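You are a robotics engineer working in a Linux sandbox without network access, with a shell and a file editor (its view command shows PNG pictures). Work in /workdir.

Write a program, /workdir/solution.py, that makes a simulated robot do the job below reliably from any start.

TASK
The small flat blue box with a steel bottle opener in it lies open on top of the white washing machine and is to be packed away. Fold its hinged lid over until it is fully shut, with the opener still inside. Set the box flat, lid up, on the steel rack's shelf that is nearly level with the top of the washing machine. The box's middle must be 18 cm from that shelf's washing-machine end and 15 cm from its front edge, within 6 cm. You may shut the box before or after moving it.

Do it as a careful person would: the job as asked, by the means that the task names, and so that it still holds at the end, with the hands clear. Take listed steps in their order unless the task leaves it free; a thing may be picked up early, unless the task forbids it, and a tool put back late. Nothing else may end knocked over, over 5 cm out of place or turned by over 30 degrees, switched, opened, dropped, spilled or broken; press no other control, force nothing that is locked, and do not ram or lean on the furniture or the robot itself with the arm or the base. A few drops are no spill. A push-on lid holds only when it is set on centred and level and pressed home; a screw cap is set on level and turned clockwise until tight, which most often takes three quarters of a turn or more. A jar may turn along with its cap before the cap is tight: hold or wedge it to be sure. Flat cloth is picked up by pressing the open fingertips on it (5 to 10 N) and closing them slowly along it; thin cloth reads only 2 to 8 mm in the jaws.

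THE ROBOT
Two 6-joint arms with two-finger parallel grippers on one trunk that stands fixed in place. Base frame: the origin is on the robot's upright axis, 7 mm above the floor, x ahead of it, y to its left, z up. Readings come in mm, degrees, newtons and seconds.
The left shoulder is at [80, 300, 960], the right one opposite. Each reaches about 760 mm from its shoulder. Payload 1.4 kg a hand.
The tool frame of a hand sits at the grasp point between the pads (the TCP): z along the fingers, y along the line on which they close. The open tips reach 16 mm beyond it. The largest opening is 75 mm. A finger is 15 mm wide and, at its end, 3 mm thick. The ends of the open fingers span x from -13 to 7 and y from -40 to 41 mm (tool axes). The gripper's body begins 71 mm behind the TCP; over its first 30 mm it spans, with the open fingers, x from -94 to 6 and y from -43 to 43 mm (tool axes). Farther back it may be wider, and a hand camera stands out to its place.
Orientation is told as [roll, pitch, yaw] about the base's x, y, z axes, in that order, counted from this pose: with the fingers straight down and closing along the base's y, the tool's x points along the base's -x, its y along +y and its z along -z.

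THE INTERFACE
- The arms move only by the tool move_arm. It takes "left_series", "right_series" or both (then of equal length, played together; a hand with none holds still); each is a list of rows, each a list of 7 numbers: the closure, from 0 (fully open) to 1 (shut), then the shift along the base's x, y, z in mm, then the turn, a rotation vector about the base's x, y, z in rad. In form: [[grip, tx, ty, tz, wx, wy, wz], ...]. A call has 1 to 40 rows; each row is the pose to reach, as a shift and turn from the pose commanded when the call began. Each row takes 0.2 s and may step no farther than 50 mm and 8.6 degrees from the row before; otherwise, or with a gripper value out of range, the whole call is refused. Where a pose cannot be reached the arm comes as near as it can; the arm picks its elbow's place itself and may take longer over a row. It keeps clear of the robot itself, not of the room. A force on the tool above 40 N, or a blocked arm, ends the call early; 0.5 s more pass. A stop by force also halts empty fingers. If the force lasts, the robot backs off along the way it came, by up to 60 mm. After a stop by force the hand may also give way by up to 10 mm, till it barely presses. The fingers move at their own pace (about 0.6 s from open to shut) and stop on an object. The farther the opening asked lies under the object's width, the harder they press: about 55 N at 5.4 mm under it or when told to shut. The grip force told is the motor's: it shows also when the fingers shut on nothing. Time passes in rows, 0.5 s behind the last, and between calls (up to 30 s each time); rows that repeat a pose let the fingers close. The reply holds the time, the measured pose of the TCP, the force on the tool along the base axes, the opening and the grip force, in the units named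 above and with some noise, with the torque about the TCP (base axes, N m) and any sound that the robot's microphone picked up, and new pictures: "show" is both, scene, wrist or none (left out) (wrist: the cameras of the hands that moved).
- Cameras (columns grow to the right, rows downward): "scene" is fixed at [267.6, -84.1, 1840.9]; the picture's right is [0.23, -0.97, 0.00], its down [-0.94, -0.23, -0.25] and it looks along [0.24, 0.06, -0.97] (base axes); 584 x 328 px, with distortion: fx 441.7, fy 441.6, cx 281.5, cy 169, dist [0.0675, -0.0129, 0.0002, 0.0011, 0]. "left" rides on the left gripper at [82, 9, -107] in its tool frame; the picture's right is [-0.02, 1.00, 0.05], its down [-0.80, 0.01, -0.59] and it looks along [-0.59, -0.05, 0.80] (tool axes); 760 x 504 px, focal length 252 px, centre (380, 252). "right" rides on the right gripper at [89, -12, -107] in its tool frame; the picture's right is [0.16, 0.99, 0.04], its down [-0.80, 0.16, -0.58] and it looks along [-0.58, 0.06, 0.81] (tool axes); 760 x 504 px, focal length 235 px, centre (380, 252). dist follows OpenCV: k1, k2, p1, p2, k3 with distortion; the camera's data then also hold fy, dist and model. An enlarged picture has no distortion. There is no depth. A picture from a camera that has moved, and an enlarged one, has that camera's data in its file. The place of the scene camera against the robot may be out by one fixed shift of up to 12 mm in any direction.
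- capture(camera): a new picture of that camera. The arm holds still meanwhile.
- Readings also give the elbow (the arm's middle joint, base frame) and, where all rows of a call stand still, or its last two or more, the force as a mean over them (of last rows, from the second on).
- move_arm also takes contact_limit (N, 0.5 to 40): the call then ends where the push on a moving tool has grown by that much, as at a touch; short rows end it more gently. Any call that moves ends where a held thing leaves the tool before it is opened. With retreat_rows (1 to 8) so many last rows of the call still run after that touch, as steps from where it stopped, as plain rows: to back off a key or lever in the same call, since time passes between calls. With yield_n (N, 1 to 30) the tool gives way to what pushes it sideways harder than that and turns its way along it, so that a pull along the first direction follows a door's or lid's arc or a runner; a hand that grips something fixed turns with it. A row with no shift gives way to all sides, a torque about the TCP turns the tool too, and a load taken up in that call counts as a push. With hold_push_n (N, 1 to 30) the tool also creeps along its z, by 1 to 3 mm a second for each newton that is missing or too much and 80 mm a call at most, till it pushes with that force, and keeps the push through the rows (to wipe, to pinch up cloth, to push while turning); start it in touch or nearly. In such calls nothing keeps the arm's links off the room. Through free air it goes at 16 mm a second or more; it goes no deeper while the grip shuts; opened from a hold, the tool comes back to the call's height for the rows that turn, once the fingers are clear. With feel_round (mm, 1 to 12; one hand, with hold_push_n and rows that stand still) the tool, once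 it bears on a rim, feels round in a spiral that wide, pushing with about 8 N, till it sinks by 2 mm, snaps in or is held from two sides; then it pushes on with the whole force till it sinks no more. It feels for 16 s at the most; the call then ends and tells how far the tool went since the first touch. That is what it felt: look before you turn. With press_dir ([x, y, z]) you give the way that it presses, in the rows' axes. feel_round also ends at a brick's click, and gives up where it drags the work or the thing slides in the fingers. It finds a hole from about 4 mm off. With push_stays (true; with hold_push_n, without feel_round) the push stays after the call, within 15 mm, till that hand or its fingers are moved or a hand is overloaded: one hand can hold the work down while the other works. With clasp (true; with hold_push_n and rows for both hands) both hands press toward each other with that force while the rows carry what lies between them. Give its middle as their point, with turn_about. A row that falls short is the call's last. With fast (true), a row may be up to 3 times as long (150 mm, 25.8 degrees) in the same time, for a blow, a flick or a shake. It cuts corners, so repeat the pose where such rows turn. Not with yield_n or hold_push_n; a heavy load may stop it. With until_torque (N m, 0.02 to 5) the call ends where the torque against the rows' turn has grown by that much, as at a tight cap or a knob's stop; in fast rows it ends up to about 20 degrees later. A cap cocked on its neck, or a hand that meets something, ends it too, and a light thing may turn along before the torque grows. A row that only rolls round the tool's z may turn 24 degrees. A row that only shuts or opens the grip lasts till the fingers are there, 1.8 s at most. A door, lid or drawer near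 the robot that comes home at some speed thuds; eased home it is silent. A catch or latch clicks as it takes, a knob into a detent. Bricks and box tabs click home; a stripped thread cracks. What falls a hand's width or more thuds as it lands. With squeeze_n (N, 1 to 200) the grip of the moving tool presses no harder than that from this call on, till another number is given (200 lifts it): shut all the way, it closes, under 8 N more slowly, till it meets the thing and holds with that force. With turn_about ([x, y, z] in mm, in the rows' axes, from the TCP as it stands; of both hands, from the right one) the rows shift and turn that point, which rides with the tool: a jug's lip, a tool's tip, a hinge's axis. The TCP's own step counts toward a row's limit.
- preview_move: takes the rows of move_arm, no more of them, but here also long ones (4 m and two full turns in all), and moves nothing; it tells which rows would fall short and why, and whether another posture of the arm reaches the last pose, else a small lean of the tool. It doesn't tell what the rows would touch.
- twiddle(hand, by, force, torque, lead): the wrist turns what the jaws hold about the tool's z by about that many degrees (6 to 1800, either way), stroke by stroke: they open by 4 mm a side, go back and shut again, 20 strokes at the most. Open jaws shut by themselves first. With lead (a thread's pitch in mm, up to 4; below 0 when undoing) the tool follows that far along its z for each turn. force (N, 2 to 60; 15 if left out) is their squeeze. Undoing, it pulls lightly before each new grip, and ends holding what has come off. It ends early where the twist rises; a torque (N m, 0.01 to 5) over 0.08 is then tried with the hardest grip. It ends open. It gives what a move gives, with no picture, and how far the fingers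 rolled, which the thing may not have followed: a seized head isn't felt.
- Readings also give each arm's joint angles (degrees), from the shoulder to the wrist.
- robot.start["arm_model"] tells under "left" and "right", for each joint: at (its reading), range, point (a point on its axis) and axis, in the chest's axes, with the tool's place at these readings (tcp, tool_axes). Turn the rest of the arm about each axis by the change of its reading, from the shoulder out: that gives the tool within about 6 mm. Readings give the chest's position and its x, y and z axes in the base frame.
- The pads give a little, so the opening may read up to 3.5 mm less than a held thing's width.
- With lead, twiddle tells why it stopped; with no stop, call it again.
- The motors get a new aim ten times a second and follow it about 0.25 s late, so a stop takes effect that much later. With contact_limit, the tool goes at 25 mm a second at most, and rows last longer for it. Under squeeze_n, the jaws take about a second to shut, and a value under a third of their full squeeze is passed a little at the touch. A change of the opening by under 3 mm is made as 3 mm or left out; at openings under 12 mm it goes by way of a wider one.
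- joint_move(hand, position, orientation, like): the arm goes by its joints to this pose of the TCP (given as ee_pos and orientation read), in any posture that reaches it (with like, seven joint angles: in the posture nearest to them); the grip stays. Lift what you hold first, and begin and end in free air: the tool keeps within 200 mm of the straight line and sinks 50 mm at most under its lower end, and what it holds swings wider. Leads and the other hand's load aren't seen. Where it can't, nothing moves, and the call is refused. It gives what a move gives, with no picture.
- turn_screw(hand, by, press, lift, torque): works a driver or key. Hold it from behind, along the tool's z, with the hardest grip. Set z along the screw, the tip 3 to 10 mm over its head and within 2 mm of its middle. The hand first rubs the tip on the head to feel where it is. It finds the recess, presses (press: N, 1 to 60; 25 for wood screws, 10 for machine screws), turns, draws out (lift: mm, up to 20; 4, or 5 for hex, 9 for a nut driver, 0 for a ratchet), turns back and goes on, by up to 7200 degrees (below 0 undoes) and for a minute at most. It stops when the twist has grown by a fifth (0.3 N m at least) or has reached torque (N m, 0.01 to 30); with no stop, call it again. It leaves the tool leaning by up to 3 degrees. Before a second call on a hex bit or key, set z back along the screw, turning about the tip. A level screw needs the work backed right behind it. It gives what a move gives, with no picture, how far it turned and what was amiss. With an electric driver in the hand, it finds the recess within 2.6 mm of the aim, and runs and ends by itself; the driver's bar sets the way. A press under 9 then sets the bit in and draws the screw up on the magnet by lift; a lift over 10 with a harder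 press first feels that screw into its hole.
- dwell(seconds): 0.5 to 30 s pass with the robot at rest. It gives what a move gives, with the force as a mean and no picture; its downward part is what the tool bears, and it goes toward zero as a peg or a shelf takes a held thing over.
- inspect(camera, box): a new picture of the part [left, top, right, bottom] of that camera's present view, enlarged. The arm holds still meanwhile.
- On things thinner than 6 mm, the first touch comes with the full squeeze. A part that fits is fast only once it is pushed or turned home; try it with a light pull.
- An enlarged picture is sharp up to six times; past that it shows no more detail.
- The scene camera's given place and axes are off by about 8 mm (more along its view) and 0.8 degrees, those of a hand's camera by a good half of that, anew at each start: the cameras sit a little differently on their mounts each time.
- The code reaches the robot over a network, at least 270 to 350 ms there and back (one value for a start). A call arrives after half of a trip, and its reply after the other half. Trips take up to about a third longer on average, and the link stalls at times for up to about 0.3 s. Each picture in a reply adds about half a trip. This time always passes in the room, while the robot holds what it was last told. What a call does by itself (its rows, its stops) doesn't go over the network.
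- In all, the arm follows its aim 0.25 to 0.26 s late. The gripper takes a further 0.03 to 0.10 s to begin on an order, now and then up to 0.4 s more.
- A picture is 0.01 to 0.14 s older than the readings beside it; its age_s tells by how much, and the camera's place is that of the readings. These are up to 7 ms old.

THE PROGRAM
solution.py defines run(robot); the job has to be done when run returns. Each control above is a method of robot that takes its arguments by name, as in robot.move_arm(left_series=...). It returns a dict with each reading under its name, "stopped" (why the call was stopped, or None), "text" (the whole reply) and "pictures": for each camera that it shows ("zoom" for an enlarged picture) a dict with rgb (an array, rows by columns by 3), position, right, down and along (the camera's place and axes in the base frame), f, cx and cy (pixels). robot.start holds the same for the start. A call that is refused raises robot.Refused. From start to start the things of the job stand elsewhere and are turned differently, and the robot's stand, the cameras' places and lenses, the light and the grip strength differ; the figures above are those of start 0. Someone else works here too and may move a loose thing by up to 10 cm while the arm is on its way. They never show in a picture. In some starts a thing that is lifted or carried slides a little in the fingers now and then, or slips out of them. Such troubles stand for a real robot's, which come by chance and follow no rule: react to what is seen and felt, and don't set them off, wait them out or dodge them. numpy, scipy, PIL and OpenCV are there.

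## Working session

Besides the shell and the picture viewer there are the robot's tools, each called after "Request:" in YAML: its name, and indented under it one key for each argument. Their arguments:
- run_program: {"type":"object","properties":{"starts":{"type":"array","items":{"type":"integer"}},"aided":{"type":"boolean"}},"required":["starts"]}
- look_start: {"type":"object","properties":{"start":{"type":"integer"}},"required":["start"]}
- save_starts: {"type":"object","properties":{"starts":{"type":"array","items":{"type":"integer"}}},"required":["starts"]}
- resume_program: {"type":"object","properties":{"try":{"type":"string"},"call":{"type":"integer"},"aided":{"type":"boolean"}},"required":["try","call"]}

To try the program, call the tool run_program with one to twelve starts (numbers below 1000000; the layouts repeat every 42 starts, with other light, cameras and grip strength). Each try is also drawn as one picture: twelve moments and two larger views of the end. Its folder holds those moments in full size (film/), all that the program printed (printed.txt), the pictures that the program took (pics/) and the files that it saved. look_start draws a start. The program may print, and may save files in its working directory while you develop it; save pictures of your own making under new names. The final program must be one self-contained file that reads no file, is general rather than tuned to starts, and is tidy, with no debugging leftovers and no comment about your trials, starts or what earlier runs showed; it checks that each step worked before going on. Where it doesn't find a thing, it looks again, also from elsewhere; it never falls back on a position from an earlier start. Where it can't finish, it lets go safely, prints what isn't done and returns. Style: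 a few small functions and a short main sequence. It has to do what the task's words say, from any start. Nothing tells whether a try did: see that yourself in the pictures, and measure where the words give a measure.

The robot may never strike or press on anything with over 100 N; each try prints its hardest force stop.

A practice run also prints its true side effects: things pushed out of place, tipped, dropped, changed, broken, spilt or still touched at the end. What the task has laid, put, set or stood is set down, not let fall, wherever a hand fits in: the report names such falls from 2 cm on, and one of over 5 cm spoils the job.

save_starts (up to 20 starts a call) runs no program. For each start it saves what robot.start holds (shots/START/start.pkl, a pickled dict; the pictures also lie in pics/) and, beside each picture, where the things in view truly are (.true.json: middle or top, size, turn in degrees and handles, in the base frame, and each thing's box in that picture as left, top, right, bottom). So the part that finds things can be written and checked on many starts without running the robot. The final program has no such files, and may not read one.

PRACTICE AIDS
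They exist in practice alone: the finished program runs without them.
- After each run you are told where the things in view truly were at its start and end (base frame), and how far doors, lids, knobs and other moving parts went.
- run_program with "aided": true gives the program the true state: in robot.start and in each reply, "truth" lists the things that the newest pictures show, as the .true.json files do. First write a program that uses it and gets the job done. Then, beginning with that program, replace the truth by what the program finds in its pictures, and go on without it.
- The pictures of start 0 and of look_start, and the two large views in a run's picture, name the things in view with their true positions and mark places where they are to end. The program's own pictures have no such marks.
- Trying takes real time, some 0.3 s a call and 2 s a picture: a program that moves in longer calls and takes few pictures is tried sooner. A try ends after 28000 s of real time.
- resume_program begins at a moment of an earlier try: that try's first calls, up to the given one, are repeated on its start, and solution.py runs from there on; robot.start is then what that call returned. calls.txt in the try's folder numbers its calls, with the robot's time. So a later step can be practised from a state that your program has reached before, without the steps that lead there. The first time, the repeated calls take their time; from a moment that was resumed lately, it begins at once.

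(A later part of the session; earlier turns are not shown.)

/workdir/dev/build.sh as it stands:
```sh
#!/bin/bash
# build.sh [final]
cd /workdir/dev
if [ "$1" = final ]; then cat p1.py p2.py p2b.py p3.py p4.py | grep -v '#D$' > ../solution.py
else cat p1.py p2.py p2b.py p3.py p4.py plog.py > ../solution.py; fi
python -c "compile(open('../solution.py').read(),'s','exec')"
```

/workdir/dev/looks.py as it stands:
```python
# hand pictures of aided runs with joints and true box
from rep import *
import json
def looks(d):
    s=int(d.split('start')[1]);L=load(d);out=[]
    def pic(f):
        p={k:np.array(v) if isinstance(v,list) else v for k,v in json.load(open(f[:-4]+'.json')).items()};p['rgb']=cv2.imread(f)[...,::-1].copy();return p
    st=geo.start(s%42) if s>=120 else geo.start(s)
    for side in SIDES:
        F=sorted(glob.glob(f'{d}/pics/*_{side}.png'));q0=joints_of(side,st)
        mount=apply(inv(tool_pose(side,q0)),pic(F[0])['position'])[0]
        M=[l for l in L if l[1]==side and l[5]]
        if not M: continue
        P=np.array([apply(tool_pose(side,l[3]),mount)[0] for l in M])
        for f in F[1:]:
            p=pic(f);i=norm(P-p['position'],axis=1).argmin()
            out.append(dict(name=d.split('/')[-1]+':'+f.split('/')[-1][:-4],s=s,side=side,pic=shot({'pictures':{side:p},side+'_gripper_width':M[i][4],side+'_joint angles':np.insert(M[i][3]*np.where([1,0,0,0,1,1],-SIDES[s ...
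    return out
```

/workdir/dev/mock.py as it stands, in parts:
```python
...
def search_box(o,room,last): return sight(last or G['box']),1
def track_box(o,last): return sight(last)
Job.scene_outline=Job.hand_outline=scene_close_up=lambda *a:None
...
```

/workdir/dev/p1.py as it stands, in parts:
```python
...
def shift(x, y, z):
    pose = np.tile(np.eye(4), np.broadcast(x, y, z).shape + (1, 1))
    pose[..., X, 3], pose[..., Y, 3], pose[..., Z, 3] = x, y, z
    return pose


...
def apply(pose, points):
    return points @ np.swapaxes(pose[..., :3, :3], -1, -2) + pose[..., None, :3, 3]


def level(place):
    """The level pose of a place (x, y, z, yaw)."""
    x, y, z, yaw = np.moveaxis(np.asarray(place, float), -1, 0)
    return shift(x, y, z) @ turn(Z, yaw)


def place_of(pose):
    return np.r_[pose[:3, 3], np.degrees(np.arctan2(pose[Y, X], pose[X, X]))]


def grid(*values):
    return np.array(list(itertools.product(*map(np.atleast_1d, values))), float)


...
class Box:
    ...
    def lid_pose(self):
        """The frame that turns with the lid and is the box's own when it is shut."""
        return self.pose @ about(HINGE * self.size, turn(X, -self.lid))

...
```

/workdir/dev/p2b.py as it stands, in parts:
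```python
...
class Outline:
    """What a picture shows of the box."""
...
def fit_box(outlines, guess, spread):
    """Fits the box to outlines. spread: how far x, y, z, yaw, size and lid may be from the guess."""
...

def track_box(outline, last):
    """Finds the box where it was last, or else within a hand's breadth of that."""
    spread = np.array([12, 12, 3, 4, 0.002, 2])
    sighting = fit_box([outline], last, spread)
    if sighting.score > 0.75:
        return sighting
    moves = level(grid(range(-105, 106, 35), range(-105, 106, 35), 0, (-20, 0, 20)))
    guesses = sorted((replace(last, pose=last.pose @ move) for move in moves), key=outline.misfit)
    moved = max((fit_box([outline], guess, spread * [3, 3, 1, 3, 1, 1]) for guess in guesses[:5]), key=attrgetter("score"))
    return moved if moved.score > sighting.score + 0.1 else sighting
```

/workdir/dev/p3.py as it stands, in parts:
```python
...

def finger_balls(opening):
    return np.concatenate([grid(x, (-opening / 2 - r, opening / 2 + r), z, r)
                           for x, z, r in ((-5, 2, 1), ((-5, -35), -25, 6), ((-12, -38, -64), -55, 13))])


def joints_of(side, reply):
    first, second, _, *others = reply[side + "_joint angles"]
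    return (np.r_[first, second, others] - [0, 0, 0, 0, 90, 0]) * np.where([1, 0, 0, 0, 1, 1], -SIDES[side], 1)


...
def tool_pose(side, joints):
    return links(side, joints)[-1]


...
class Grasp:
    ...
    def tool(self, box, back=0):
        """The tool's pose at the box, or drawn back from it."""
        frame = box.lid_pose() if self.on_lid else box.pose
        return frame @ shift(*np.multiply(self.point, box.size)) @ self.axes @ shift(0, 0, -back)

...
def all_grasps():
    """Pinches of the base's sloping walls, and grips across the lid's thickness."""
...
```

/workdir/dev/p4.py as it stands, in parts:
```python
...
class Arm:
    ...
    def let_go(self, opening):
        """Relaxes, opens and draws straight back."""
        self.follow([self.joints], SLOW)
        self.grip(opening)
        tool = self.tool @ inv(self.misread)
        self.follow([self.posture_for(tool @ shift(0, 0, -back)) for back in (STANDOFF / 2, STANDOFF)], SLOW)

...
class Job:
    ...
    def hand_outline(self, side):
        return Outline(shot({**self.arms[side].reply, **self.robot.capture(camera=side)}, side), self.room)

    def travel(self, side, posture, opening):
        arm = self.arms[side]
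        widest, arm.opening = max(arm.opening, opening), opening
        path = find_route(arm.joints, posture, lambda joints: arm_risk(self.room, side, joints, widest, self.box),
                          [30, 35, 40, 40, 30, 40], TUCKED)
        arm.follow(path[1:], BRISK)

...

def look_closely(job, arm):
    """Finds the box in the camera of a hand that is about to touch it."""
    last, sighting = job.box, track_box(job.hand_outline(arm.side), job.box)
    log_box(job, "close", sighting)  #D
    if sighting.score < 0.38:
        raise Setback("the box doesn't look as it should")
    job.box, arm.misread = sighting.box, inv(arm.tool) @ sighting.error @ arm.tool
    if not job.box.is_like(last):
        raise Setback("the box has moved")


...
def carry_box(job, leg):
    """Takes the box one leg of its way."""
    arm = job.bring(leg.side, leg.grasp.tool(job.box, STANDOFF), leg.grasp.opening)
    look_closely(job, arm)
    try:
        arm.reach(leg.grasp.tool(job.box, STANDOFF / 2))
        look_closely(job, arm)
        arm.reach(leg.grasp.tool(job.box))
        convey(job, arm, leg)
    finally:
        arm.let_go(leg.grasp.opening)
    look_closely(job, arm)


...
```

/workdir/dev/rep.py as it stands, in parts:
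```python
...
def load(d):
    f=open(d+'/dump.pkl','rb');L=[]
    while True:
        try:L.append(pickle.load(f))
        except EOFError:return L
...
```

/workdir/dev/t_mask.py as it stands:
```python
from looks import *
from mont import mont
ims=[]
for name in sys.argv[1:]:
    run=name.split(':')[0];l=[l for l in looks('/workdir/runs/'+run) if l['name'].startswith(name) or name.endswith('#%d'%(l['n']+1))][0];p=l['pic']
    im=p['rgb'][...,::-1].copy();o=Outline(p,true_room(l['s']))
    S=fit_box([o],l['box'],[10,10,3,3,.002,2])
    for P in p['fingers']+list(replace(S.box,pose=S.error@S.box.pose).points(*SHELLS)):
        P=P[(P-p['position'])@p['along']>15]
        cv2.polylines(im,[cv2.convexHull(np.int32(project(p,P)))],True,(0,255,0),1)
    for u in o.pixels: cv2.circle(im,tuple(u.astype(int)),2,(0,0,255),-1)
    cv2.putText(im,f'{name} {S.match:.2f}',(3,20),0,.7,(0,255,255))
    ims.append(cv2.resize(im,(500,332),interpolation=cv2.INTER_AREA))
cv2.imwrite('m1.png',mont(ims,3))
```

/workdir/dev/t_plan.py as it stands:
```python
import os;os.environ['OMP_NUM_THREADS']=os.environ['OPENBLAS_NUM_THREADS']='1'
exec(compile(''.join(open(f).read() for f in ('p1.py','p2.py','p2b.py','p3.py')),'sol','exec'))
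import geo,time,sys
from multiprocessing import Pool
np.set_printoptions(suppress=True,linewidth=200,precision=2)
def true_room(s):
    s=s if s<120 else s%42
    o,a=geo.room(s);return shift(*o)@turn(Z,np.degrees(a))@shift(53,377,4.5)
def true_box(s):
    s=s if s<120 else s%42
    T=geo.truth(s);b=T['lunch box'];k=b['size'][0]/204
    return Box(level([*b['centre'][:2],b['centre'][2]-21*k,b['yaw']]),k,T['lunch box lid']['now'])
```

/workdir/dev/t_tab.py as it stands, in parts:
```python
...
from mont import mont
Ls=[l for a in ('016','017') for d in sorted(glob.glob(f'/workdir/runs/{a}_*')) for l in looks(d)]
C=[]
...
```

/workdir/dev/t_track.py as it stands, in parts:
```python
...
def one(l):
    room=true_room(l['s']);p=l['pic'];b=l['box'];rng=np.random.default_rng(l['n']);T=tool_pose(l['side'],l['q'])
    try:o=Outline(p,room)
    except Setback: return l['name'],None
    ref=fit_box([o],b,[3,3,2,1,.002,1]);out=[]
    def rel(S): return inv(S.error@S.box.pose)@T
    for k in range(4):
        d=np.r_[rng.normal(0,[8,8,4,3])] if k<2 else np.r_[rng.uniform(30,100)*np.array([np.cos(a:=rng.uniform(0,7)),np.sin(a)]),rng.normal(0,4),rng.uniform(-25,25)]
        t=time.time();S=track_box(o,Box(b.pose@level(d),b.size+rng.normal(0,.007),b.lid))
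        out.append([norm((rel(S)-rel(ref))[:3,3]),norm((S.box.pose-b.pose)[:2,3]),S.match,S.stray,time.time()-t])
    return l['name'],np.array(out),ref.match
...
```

```bash
cd /workdir/dev; python rep.py 021; for s in 141 144 146; do echo == $s; grep -B6 -A1 SETBACK ../runs/021_start$s/log.txt | sed -E "s/\['head.*//" | ./lg; done; echo; grep -v '^  ' ../runs/021_start142/log.txt | ./lg
```

```text
141 roomerr [-3.2 -5.1  0.8  0.2] end [118. 164.  -1. -37.] -0.0 legs ['rwall', 'rwall', 'llid'] min match 0.64
   at release 23 [  5. -13.  -1.  -1.] tilt 0
   tilt 43 0 5
   tilt 67 1 6
   tilt 70 9 4
142 roomerr [ 2.7  0.6 -2.1 -0.3] end [345.  76.  -1. 119.] 105.0 legs ['lwall', 'llid'] min match 0.12
   at release 61 [  2. -21.  -6.  73.] tilt 85
   moved free at call 62 [-92.  11. -74.  -4.] lid 0
143 roomerr [ 3.9 -2.4 -0.4 -0.8] end [138. 152.  -1. -36.] -0.0 legs ['rwall', 'llid'] min match 0.61
   tilt 15 0 7
144 roomerr [ 4.5  3.3  2.1 -0.1] end [144. 164.  -1.  74.] -0.0 legs ['llid', 'llid'] min match 0.6
   moved free at call 12 [-4.  5.  0. -3.] lid 30
   moved free at call 37 [-1. 28.  0.  7.] lid 0
145 roomerr [ -1.1 -12.4  -1.7  -0.2] end [143. 166.  -1. 142.] -0.0 legs ['llid'] min match 0.56
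   moved free at call 12 [-7. 10.  0. -8.] lid 30
   tilt 31 1 6
146 roomerr [ 6.6 -3.3 -6.9  0.4] end [135. 143.  -1. -15.] -0.0 legs ['rwall', 'rwall'] min match 0.58
   tilt 15 0 5
   at release 16 [ 18.  14. -18.   5.] tilt 5
   tilt 34 0 6
   tilt 41 7 1
147 roomerr [-2.5 -3.2 -0.8 -0.1] end [102. 148.  -1. -23.] -0.0 legs ['rwall', 'llid'] min match 0.6
148 roomerr [-17.8 -12.    4.9  -0.3] end [128. 140.  -1. -16.] -0.0 legs ['lwall'] min match 0.55
   tilt 28 0 5
== 141
22 gripped ERR [2 -5 3 -6 ] 1 t 0 
 23 t98 r n10 lag [-1 1 -11] dq [0 1 0 0 0 -0] F [-0 0 -0] w 0 stopped in row 9 (right hand): the held thing left the tool; the commanded pose is now the measured one 
 24 t100 r n4 lag [0 0 0] dq [0 0 0 0 0 0] F [0 0 -1] w 0 
 25 t101 r n2 lag [0 0 0] dq [0 0 0 0 0 0] F [-0 1 0] w 0 
 26 t103 r n4 lag [0 0 0] dq [0 0 0 0 0 0] F [-1 0 -1] w 44 
 27 t106 r n10 lag [2 -2 -2] dq [-0 0 -0 -0 -0 -0] F [0 -2 -2] w 44 
SETBACK the box is not in the jaws
STEP find_box
== 144
 33 t142 l n3 lag [-0 1 -0] dq [0 0 0 0 -0 0] F [-3 0 -2] w 26 
 34 t143 l n4 lag [-1 0 -0] dq [0 0 0 0 0 0] F [-3 -1 -1] w 74 
 35 t147 l n12 lag [-0 1 -8] dq [-0 0 0 -0 -0 0] F [0 -1 -1] w 74 
36 close [143 161 -0 91] size 0.979 lid 104 match 0.66 stray 0.00 ERR [3 -14 2 -0] -0 t 0
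STEP fold_lid
 37 t150 l n21 lag [26 20 108] dq [20 5 -34 37 41 4] F [0 0 0] w 0 stopped in row 7 (left hand): the held thing left the tool; the commanded pose is now the measured one 
SETBACK the left arm stopped short (stopped in row 7 (left hand): the held thing left the tool; the commanded pose is now the me
STEP find_box
== 146
 15 t73 r n9 lag [-23 -6 -23] dq [0 1 1 3 0 1] F [1 2 -7] w 2 
 16 t75 r n5 lag [-6 -1 -6] dq [0 0 0 1 0 0] F [-1 0 -2] w 0 stopped in row 5 (right hand): the held thing left the tool; the commanded pose is now the measured one 
 17 t76 r n4 lag [-0 0 -0] dq [0 0 0 0 0 0] F [-0 -0 -0] w 0 
 18 t78 r n2 lag [0 0 0] dq [0 0 0 0 0 0] F [0 0 -0] w 0 
 19 t80 r n4 lag [-0 0 0 ] dq [0 0 0 0 0 0 ] F [-1 -0 0] w 44 
 20 t83 r n12 lag [0 -0 -5] dq [0 0 0 -0 0 0] F [0 2 -1] w 44 
SETBACK the box is not in the jaws
STEP find_box

room [354 289 773 39] box (array([109.9, -267.7, 69.6, -27]), 'ERR [0 0 -1 1 ] 0 t 0')
STEP find_box
4 scene lead 0.32 [108 -267 69 -27] size 0.963 lid 74 match 0.77 stray 0.00 ERR [-1 -1 -1 0] 1 t 0
7 afar lead 0.41 [103 -271 70 -27] size 0.964 lid 73 match 0.67 stray 0.00 ERR [-2 -7 -1 1 ] 1 t 0
STEP move_box
12 close [106 -272 72 -27] size 0.964 lid 75 match 0.61 stray 0.00 ERR [1 -5 1 1 ] 2 t 0
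18 close [109 -278 75 -25] size 0.965 lid 105 match 0.47 stray 0.00 ERR [6 -8 3 2] -0 t 0
STEP move_box
LEG left wall [-55 -64 28] 3.90 [165 -150 70 -30] q [-31 50 62 34 -34 -31]
24 close [105 -273 75 -27] size 0.965 lid 105 match 0.78 stray 0.00 ERR [0 -7 3 0] 0 t 0
26 close [106 -271 75 -28] size 0.964 lid 105 match 0.93 stray 0.00 ERR [-0 -4 3 -0] 0 t 0
29 gripped ERR [-0 -4 3 -1] 0 t 0 
32 lifted ERR [-5 -2 10 -4] 0 t 1 [-0 0 -2]
34 over ERR [6 -1 15 -0] 0 t 3 [-3 -0 -6]
35 down ERR [1 0 -2 -0] 0 t 1 [0 -1 6]
39 close [163 -152 70 -29] size 0.965 lid 104 match 0.89 stray 0.00 ERR [1 -3 -0 -0] -1 t 0
STEP move_box
LEG left lid [0 -42 57] 1.61 [150 155 0 -15] q [13 21 87 25 12 -7]
42 close [165 -150 70 -30] size 0.964 lid 104 match 0.77 stray 0.00 ERR [2 0 -0 -1] -1 t 0
45 close [164 -149 71 -31] size 0.964 lid 104 match 0.75 stray 0.00 ERR [1 0 -0 -1] -0 t 0
48 gripped ERR [0 5 -1 -1] -0 t 1 
51 lifted ERR [3 13 -3 -2] 0 t 3 [-1 -0 -1]
53 over ERR [-10 16 -13 -1] 0 t 4 [0 1 3]
54 down ERR [0 13 -5 -1] 0 t 3 [-6 2 -3 ]
58 close [149 152 -0 -15] size 0.964 lid 104 match 0.73 stray 0.00 ERR [1 10 -1 -2 ] -1 t 0
STEP fold_lid
60 close [157 163 1 -28] size 0.965 lid 106 match 0.12 stray 0.00 ERR [-89 -87 -80 -78] 0 t 85
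SETBACK the box doesn't look as it should
STEP find_box
SETBACK the left arm stopped short (stopped in row 2 (left hand): the held thing left the tool; the commanded pose is now the me
STEP find_box
64 scene lead 0.23 [222 -86 70 -9] size 1.019 lid 105 match 0.47 stray 0.00 ERR [12 -204 68 -129] -0 t 0
67 afar lead 0.13 [306 92 -0 -151] size 0.978 lid 104 match 0.39 stray 0.00 ERR [-35 -12 -2 88] -0 t 0
69 afar lead 0.12 [306 92 -0 -151 ] size 0.976 lid 104 match 0.40 stray 0.00 ERR [-35 -12 -2 89] -0 t 0
72 afar lead 0.01 [242 -12 -0 -54] size 1.075 lid 104 match 0.44 stray 0.00 ERR [-18 -134 -2 -174] -0 t 0
77 afar lead 0.01 [391 21 -0 -97] size 0.860 lid 104 match 0.33 stray 0.00 ERR [75 -13 -2 142] -1 t 0
SETBACK the box is not to be found
STEP find_box
81 scene lead 0.22 [222 -87 70 -9] size 1.019 lid 105 match 0.46 stray 0.00 ERR [13 -204 68 -129] -0 t 0
84 afar lead 0.10 [306 92 -0 -151] size 0.978 lid 104 match 0.39 stray 0.00 ERR [-35 -12 -2 88] -0 t 0
86 afar lead 0.14 [306 92 -0 -151] size 0.978 lid 104 match 0.39 stray 0.00 ERR [-35 -12 -2 89] -0 t 0
89 afar lead 0.02 [242 -13 -0 -54 ] size 1.073 lid 104 match 0.44 stray 0.00 ERR [-17 -135 -2 -173] -1 t 0
94 afar lead 0.01 [393 21 -0 -98] size 0.861 lid 104 match 0.32 stray 0.00 ERR [76 -12 -2 141] -1 t 0
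SETBACK the box is not to be found
```

```bash
cd /workdir/dev; for s in 141 147 148; do echo == $s; grep -v '^  ' ../runs/021_start$s/log.txt | tail -14 | ./lg; done; sed -n '/over/,$p' ../runs/021_start147/log.txt | tail -32 | sed -E "s/\['head.*//" | grep '^  ' | ./lg
```

```text
== 141
57 close [115 -202 70 -60] size 1.086 lid 106 match 0.87 stray 0.00 ERR [-4 -6 2 -3] 1 t 0
60 close [114 -201 70 -59] size 1.086 lid 107 match 0.92 stray 0.00 ERR [-5 -5 2 -2 ] 2 t 0
63 gripped ERR [4 -7 0 0 ] 2 t 1 
66 lifted ERR [2 -12 3 1 ] 0 t 1 [1 2 -1]
69 over ERR [42 -13 16 4] 0 t 9 [0 3 -13]
70 down ERR [32 -12 -5 4] 0 t 4 [-1 3 5]
74 close [144 164 0 -34 ] size 1.086 lid 106 match 0.81 stray 0.00 ERR [22 -4 2 3] 0 t 0
STEP fold_lid
76 close [131 160 1 -34] size 1.086 lid 108 match 0.73 stray 0.00 ERR [10 -8 3 2] 2 t 0
81 close [129 165 2 -35] size 1.086 lid 2 match 0.64 stray 0.00 ERR [7 -3 4 1] -0 t 0
STEP press_lid
83 close [115 167 2 -35] size 1.086 lid 2 match 0.70 stray 0.00 ERR [-6 -1 4 2 ] -0 t 0
force 12
90 close [114 170 3 -35] size 1.087 lid 1 match 0.65 stray 0.00 ERR [-6 1 5 1] 0 t 0
== 147
37 close [215 -157 70 -50] size 1.012 lid 106 match 0.61 stray 0.00 ERR [10 -3 0 -1 ] 0 t 0
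40 close [208 -152 69 -54] size 1.012 lid 105 match 0.88 stray 0.00 ERR [3 1 -0 -5] 0 t 0
44 gripped ERR [12 0 -2 -3] 0 t 2 
48 lifted ERR [42 -13 -12 -2] 0 t 4 [-1 0 -0]
51 over ERR [45 4 -4 5] 0 t 6 [-0 -0 -12]
52 down ERR [47 1 -8 4] 0 t 5 [-4 0 -7]
56 close [132 157 -1 -20] size 1.012 lid 105 match 0.90 stray 0.00 ERR [28 2 -1 2] 0 t 0
STEP fold_lid
58 close [116 152 -1 -22] size 1.012 lid 105 match 0.85 stray 0.00 ERR [12 -1 -1 0] 0 t 0
63 close [111 155 -1 -23] size 1.012 lid 4 match 0.63 stray 0.00 ERR [7 2 -1 -1] 1 t 0
STEP press_lid
65 close [109 150 -2 -24] size 1.012 lid 4 match 0.94 stray 0.00 ERR [5 -2 -2 -1] 1 t 0
force 16
73 close [106 152 -3 -23] size 1.012 lid 1 match 0.84 stray 0.00 ERR [2 0 -3 -1] 0 t 0
== 148
18 close [138 -237 70 -48] size 1.073 lid 103 match 0.73 stray 0.00 ERR [1 2 6 2] -1 t 0
21 close [137 -235 69 -47] size 1.072 lid 104 match 0.76 stray 0.00 ERR [0 4 5 2] -1 t 0
27 gripped ERR [-0 3 5 1] -1 t 0 
30 lifted ERR [-2 5 7 2] 0 t 2 [-1 -0 2]
34 over ERR [14 -1 16 0] 0 t 4 [-12 1 -5]
35 down ERR [4 2 4 0] 0 t 2 [-3 -0 1]
39 close [145 155 -1 -13] size 1.073 lid 104 match 0.84 stray 0.00 ERR [0 2 4 1] -0 t 0
STEP fold_lid
41 close [145 154 -0 -14] size 1.073 lid 105 match 0.88 stray 0.00 ERR [0 1 5 1 ] 0 t 0
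46 close [145 160 -0 -14] size 1.073 lid 3 match 0.55 stray 0.00 ERR [-0 7 5 0] 0 t 0
STEP press_lid
48 close [135 152 -1 -16] size 1.072 lid 1 match 0.61 stray 0.00 ERR [-9 -0 4 -1] -1 t 0
force 12
55 close [140 153 -0 -14] size 1.072 lid -2 match 0.67 stray 0.00 ERR [-4 0 5 1] -1 t 0
 49 t170 l n21 lag [-0 0 -45 ] dq [-0 2 0 3 -0 2 ] F [6 -1 -3] w 25 
 50 t175 l n21 lag [-4 -0 -31] dq [-0 1 0 3 0 2] F [3 1 -2] w 25 
 52 t179 l n11 lag [-2 0 -0] dq [0 -0 0 0 0 0] F [-4 -0 2] w 25 
 53 t180 l n2 lag [0 1 -0] dq [0 0 0 0 0 0] F [-1 0 -1] w 25 
 54 t182 l n4 lag [0 1 -0] dq [0 0 0 0 0 0] F [-0 -1 -0] w 74 
 55 t185 l n11 lag [1 -0 -5] dq [-0 0 -0 0 -0 -0] F [3 -0 -2] w 74 
 57 t193 l n31 lag [0 4 5] dq [0 -0 0 -0 -0 0] F [-3 -0 2] w 0 
 59 t195 l n6 lag [0 1 2] dq [0 -0 0 -0 -0 -0] F [-3 -2 0] w 0 
 60 t197 l n2 lag [-0 1 2] dq [0 -0 0 -0 -0 -0] F [-6 -2 0] w 0 
 61 t202 l n23 lag [-0 1 -4 ] dq [0 0 -0 0 0 0] F [4 2 -1] w 0 
 62 t206 l n14 lag [1 -1 1] dq [-0 -0 -0 0 -0 -0] F [-7 -4 0] w 0 
 64 t211 l n17 lag [0 2 3] dq [0 -0 0 0 0 -0] F [-2 0 -0] w 0 
 66 t215 l n10 lag [2 2 7] dq [0 -0 -0 0 -0 -0 ] F [-1 1 1] w 0 
 67 t216 l n3 lag [1 1 7] dq [0 -1 0 -0 -0 -0 ] F [-0 -0 1] w 0 
 68 t218 l n5 lag [5 -2 28] dq [0 -2 -1 0 0 -0] F [-6 1 7] w 0 
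 69 t219 l n3 lag [13 -7 31] dq [0 -2 -1 -0 1 -0] F [-1 -1 7] w 0 
 70 t221 l n3 lag [19 -12 45] dq [0 -4 -1 -1 2 -0] F [-3 -0 11] w 0 
 71 t222 l n3 lag [27 -17 56] dq [-0 -5 -2 -1 3 -0] F [-1 -0 15] w 0 click 
 72 t226 l n16 lag [-0 0 2] dq [0 -1 1 -0 0 -0] F [-8 1 -2] w 0 
 74 t232 l n22 lag [0 -0 -4] dq [-0 0 -0 0 -0 -0] F [4 3 0] w 0 
 75 t237 l n22 lag [1 3 0] dq [-0 0 -0 -0 0 -0] F [0 2 2] w 0 
```

```bash
cd /workdir/dev && cat > t_hold.py <<'E'
from rep import *
out=[]
for a in sys.argv[1:]:
  for d in sorted(glob.glob(f'/workdir/runs/{a}_*')):
    L=[e for e in load(d) if e[5]];held=lambda e:e[4]==0 and e[6]>.8
    for h,g in itertools.groupby(L,held):
        g=list(g)
        if not h or len(g)<4: continue
        lid=g[0][6]>15
        def rel(e):
            b=Box(**e[5]);return inv(b.pose)@tool_pose(e[1],e[3])
        b=Box(**g[0][5]);r=inv(b.lid_pose() if lid else b.pose)@tool_pose(g[0][1],g[0][3])
        way=np.degrees(np.arctan2(-r[0,2],r[1,2])) if lid else np.degrees(np.arccos(-r[2,2]))
        r0=(inv(b.pose)@replace(b,lid=105).lid_pose()@r if lid else r)
        out.append((lid,abs(r[0,3]/b.size),f"{d.split('/')[-1][9:]:>4} {g[0][1][0]} p{(r[:3,3]/b.size).round().astype(int).tolist()} way {way:.0f} lid {b.lid:.0f} w {g[0][6]:.0f}/{g[-3][6]:.0f} tilt {[e[7] for e in g[1:-1]]} off {[int(norm((rel(e)-r0)[:3,3])) for e in g[1:-1]]}".replace(', ',',')))
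for o in sorted(out): print('L' if o[0] else 'W',o[2])
E
python t_hold.py 016 017 021
```

```text
Traceback (most recent call last):
  File "/workdir/dev/t_hold.py", line 7, in <module>
    g=list(g)
  File "/workdir/dev/t_hold.py", line 5, in <lambda>
    L=[e for e in load(d) if e[5]];held=lambda e:e[4]==0 and e[6]>.8
                                                             ~^^^
IndexError: tuple index out of range
```

```bash
cd /workdir/dev && python t_hold.py 017 021
```

```text
W    9 r p[48,-61,30] way 20 lid 105 w 2/2 tilt [4,2,3,0] off [5,3,4,3]
W  146 r p[-49,-64,34] way 45 lid 105 w 3/3 tilt [6,3,6,7,7,1] off [11,6,12,16,18,7]
W   11 l p[54,-63,30] way 34 lid 105 w 3/3 tilt [5,2,3,2] off [8,4,5,2]
W   12 l p[55,-62,32] way 46 lid 105 w 3/3 tilt [4,3,4,1] off [5,3,4,1]
W  148 l p[-55,-61,29] way 36 lid 105 w 3/3 tilt [5,2,2,2,4,2] off [8,5,3,3,5,1]
W  142 l p[-56,-67,32] way 46 lid 105 w 2/2 tilt [2,1,3,1] off [4,4,6,2]
W    2 l p[65,-59,38] way 38 lid 105 w 3/3 tilt [6,12,10,6,2] off [9,22,20,14,13]
W  143 r p[96,-26,37] way 36 lid 105 w 3/3 tilt [7,4,3,1] off [12,7,7,5]
W   12 l p[-97,-28,32] way 45 lid 105 w 3/3 tilt [3,2,0] off [5,8,3]
W  141 r p[98,2,31] way 37 lid 105 w 3/3 tilt [5,2,4,2] off [8,6,7,1]
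W    9 r p[-102,23,29] way 48 lid 105 w 2/2 tilt [3,2,1,2,1,0] off [6,5,4,4,6,3]
W  147 r p[-102,-27,31] way 38 lid 105 w 4/4 tilt [2,0,1,0] off [7,4,4,2]
L  142 l p[6,-43,63] way -47 lid 105 w 25/25 tilt [3,3,4,3] off [5,4,17,13]
L  144 l p[-9,-45,58] way 45 lid 105 w 27/27 tilt [2,1,0,1,0] off [7,4,6,4,5]
L   10 r p[-36,-12,66] way -89 lid 105 w 25/25 tilt [2,1,1,7,5,4] off [3,4,15,10,6,6]
L  144 l p[40,-31,66] way -2 lid 105 w 24/24 tilt [2,3,3,1] off [4,2,0,5]
L  143 l p[-59,-48,48] way -93 lid 105 w 30/30 tilt [5,3,6,5,1] off [11,6,13,15,9]
L   11 r p[60,-29,59] way 63 lid 78 w 28/28 tilt [3,4,4,4,2] off [9,10,8,6,5]
L   13 r p[60,-29,60] way 62 lid 105 w 29/29 tilt [2,2,4,7,4] off [3,2,6,14,9]
L  147 l p[-62,-28,74] way -92 lid 105 w 26/26 tilt [6,5,4,7,6,5] off [17,16,15,19,20,21]
L  141 l p[-62,-32,63] way -80 lid 105 w 29/29 tilt [4,1,6,9,4] off [7,5,13,23,12]
L  145 l p[63,-23,67] way 59 lid 105 w 24/24 tilt [1,1,3,1,6,4] off [9,7,9,15,6,4]
L   10 l p[-82,-18,59] way -69 lid 72 w 25/26 tilt [3,3,2,4,1] off [21,20,16,25,15]
L    8 r p[-84,3,58] way -70 lid 105 w 30/30 tilt [5,1,4,6,4,0] off [18,3,14,18,15,8]
L    2 r p[86,-32,60] way 71 lid 75 w 28/28 tilt [1,1,2,4,4,0] off [8,7,9,18,30,20]
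L    8 r p[-86,-35,62] way -25 lid 105 w 31/31 tilt [3,1,3,0] off [11,5,14,3]
```

```bash
cd /workdir/dev && cat > t_inhand.py <<'E'
from looks import *
G=all_grasps();R=[]
for a in ('017','021'):
  for d in sorted(glob.glob(f'/workdir/runs/{a}_*')):
    L={e[0]:e for e in load(d)}
    for l in looks(d):
        e=L[l['n']]
        if not(e[4]==0 and e[6]>.8) or e[7]>30: continue
        b=l['box'];T=tool_pose(l['side'],l['q'])
        if b.lid<100: continue
        g=min(G,key=lambda g:norm((g.tool(b)-T)*[100,100,100,1]))
        nom=replace(b,pose=T@inv(g.tool(b))@b.pose)
        try:o=Outline({**l['pic'],'errors':np.repeat([9,5],3)},true_room(l['s'])@shift(-150,0,50))
        except Setback: print(l['name'],'none');continue
        def fit(o,nom):
            # level stand-in for the tilted box
            lv=level(place_of(nom.pose));M=lv@inv(nom.pose);p=o.picture
            o.picture={**p,**{k:M[:3,:3]@p[k] for k in('right','down','along')},'position':apply(M,p['position'])[0],'pivot':apply(M,p['pivot'])[0]}
            S=fit_box([o],replace(nom,pose=lv),[1,1,1,.1,.002,1]);return inv(M)@S.error@S.box.pose,S
        P,S=fit(o,nom)
        R.append([g.on_lid,norm((nom.pose-b.pose)[:2,3]),norm((P-b.pose)[:2,3]),(nom.pose-b.pose)[2,3],(P-b.pose)[2,3],e[7],np.degrees(np.arccos(P[2,2])),S.score])
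R=np.array(R)
for k in (0,1): print(np.percentile(R[R[:,0]==k],[0,10,50,90,100],axis=0))
E
python t_inhand.py; grep -h " down ERR" ../runs/01[67]*/log.txt ../runs/021*/log.txt | sed -E 's/.*ERR \[([^]]*)\].*/\1/' | python -c "
import numpy as np,sys;A=np.loadtxt(sys.stdin);print(np.sort(np.hypot(A[:,0],A[:,1]).round()))"
```

```text
[[ 0.    0.12  1.49 -0.9  -2.68  0.    0.39  0.28]
 [ 0.    1.11  1.64  3.49  0.3   1.    1.02  0.81]
 [ 0.    6.58  5.74  7.93  5.32  3.    2.46  0.94]
 [ 0.   10.3  10.58 18.33 13.19  4.    5.26  0.96]
 [ 0.   19.04 26.12 36.43 42.   12.   13.23  1.  ]]
[[  1.     3.62   1.7  -28.31 -25.18   1.     0.93   0.63]
 [  1.     8.94   3.75 -22.29 -18.47   1.     2.11   0.72]
 [  1.    18.66  10.05  -6.14  -0.05   3.     4.33   0.88]
 [  1.    32.19  21.46  10.63  17.5    6.     8.     0.99]
 [  1.    39.13  27.12  20.48  28.21   9.    12.09   1.  ]]
[ 2.  2.  3.  4.  5.  7.  7.  7.  8.  8.  9. 10. 12. 12. 13. 14. 14. 14.
 14. 15. 17. 17. 18. 20. 22. 22. 25. 25. 27. 27. 28. 34. 48. 55. 69.]
```

```bash
cd /workdir/dev && python - <<'E'
s=open('p3.py').read()
old=s[s.index("def finger_balls"):s.index("def joints_of")]
new='''def finger_balls(openings):
    """Balls that fill the fingers at one opening, or at each of several."""
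    return np.concatenate([grid(x, np.outer((-1, 1), np.divide(openings, 2) + r).ravel(), z, r)
                           for x, z, r in ((-3, 12, 2), ((-5, -35), -25, 6), ((-12, -38, -64), -55, 13))])


'''
print(old)
s=s.replace(old,new)
open('p3.py','w').write(s)
s=open('p4.py').read()
s=s.replace("widest, arm.opening = max(arm.opening, opening), opening","sweep, arm.opening = np.unique(np.linspace(arm.opening, opening, 3)), opening").replace("joints, widest,","joints, sweep,")
s=s.replace('''def look_closely(job, arm):
    """Finds the box in the camera of a hand that is about to touch it."""
    last, sighting = job.box, track_box(job.hand_outline(arm.side), job.box)''','''def look_closely(job, arm, doubt=12):
    """Finds the box in the camera of a hand next to it. doubt: by how much it may be off."""
    last, sighting = job.box, track_box(job.hand_outline(arm.side), job.box, doubt)''')
s=s.replace('''        arm.let_go(leg.grasp.opening)
    look_closely(job, arm)''','''        arm.let_go(leg.grasp.opening)
    look_closely(job, arm, doubt=30)''')
open('p4.py','w').write(s)
s=open('p2b.py').read()
s=s.replace("def track_box(outline, last):","def track_box(outline, last, doubt):").replace('''    spread = np.array([12, 12, 3, 4, 0.002, 2])
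    sighting = fit_box([outline], last, spread)''','''    sighting = fit_box([outline], last, [doubt, doubt, 3, doubt / 3, 0.002, 2])''').replace("spread * [3, 3, 1, 3, 1, 1]","[36, 36, 3, 12, 0.002, 2]")
open('p2b.py','w').write(s)
E
sed -i 's/b.size+rng.normal(0,.007),b.lid))/b.size+rng.normal(0,.007),b.lid),12)/' t_track.py; sed -i 's/def track_box(o,last):/def track_box(o,last,d):/' mock.py
cat > t_low.py <<'E'
from looks import *
R=[]
for a in sys.argv[1:]:
  for d in sorted(glob.glob(f'/workdir/runs/{a}_*')):
    L={e[0]:e for e in load(d)}
    for l in looks(d):
        if L[l['n']][7]>1 or l['n']>60 and l['s']==142: continue
        try:o=Outline(l['pic'],true_room(l['s']))
        except Setback: continue
        R.append((round(fit_box([o],l['box'],[10,10,3,3,.002,2]).score,2).item(),l['name']))
R.sort();print(*[r[1] for r in R[:9]])
E
python t_mask.py $(python t_low.py 021)
```

```text
def finger_balls(opening):
    return np.concatenate([grid(x, (-opening / 2 - r, opening / 2 + r), z, r)
                           for x, z, r in ((-5, 2, 1), ((-5, -35), -25, 6), ((-12, -38, -64), -55, 13))])
```

View /workdir/dev/m1.png

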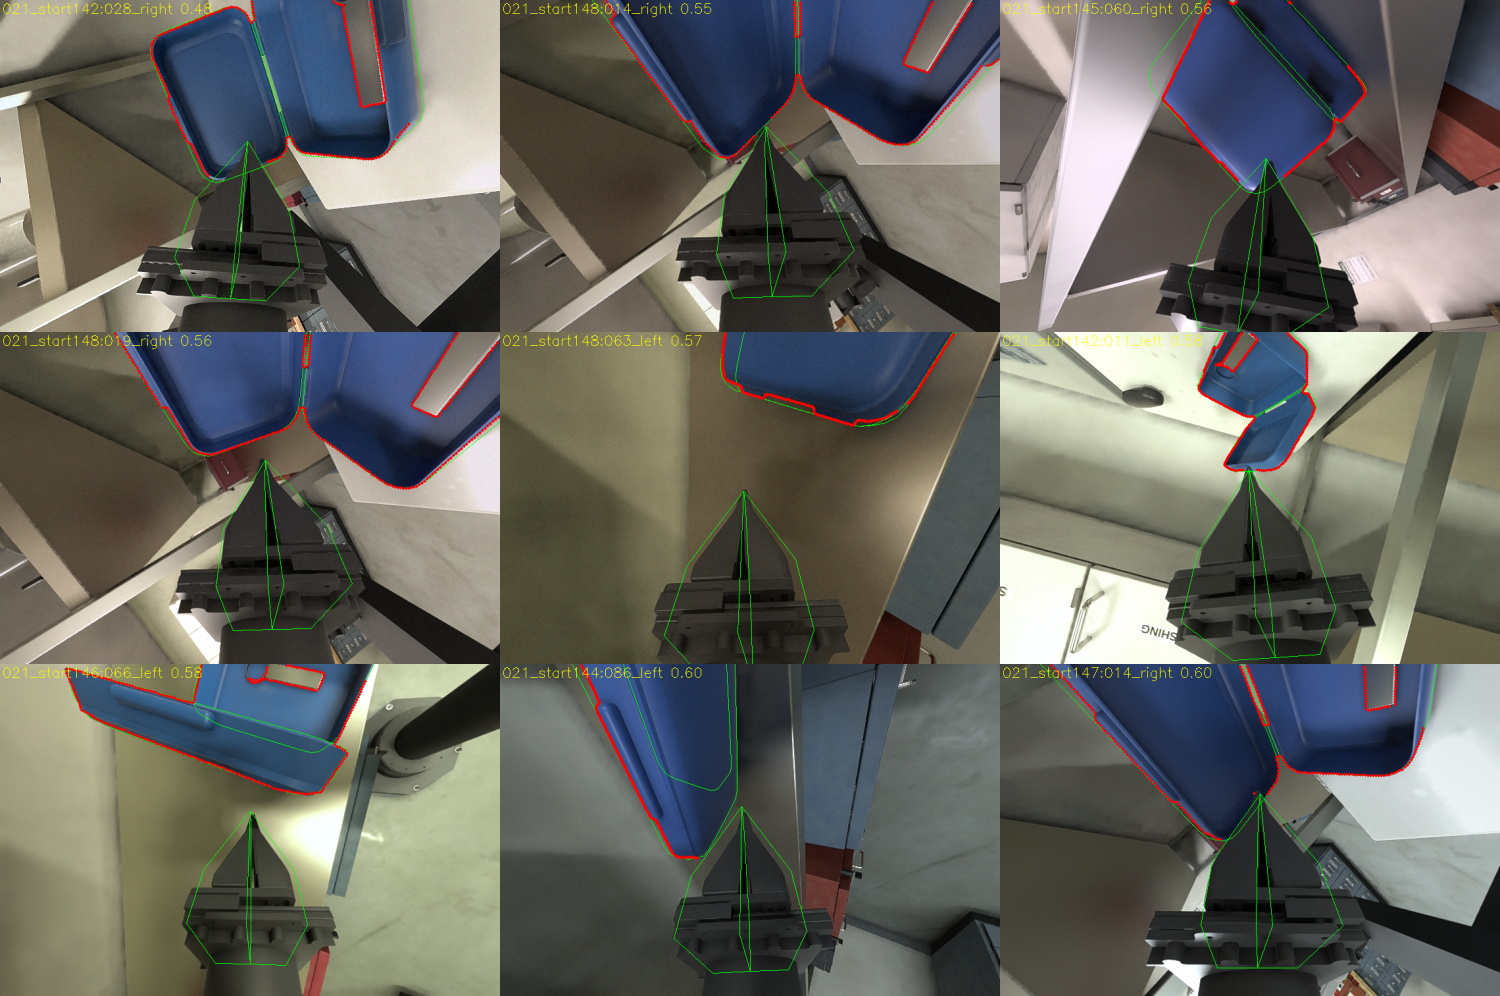

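```bash
cd /workdir/dev && sed -i 's/((-3, 12, 2), ((-5, -35)/((-5, 2, 1), ((-5, -35)/' p3.py && ./build.sh
```

```text
(no output)
```

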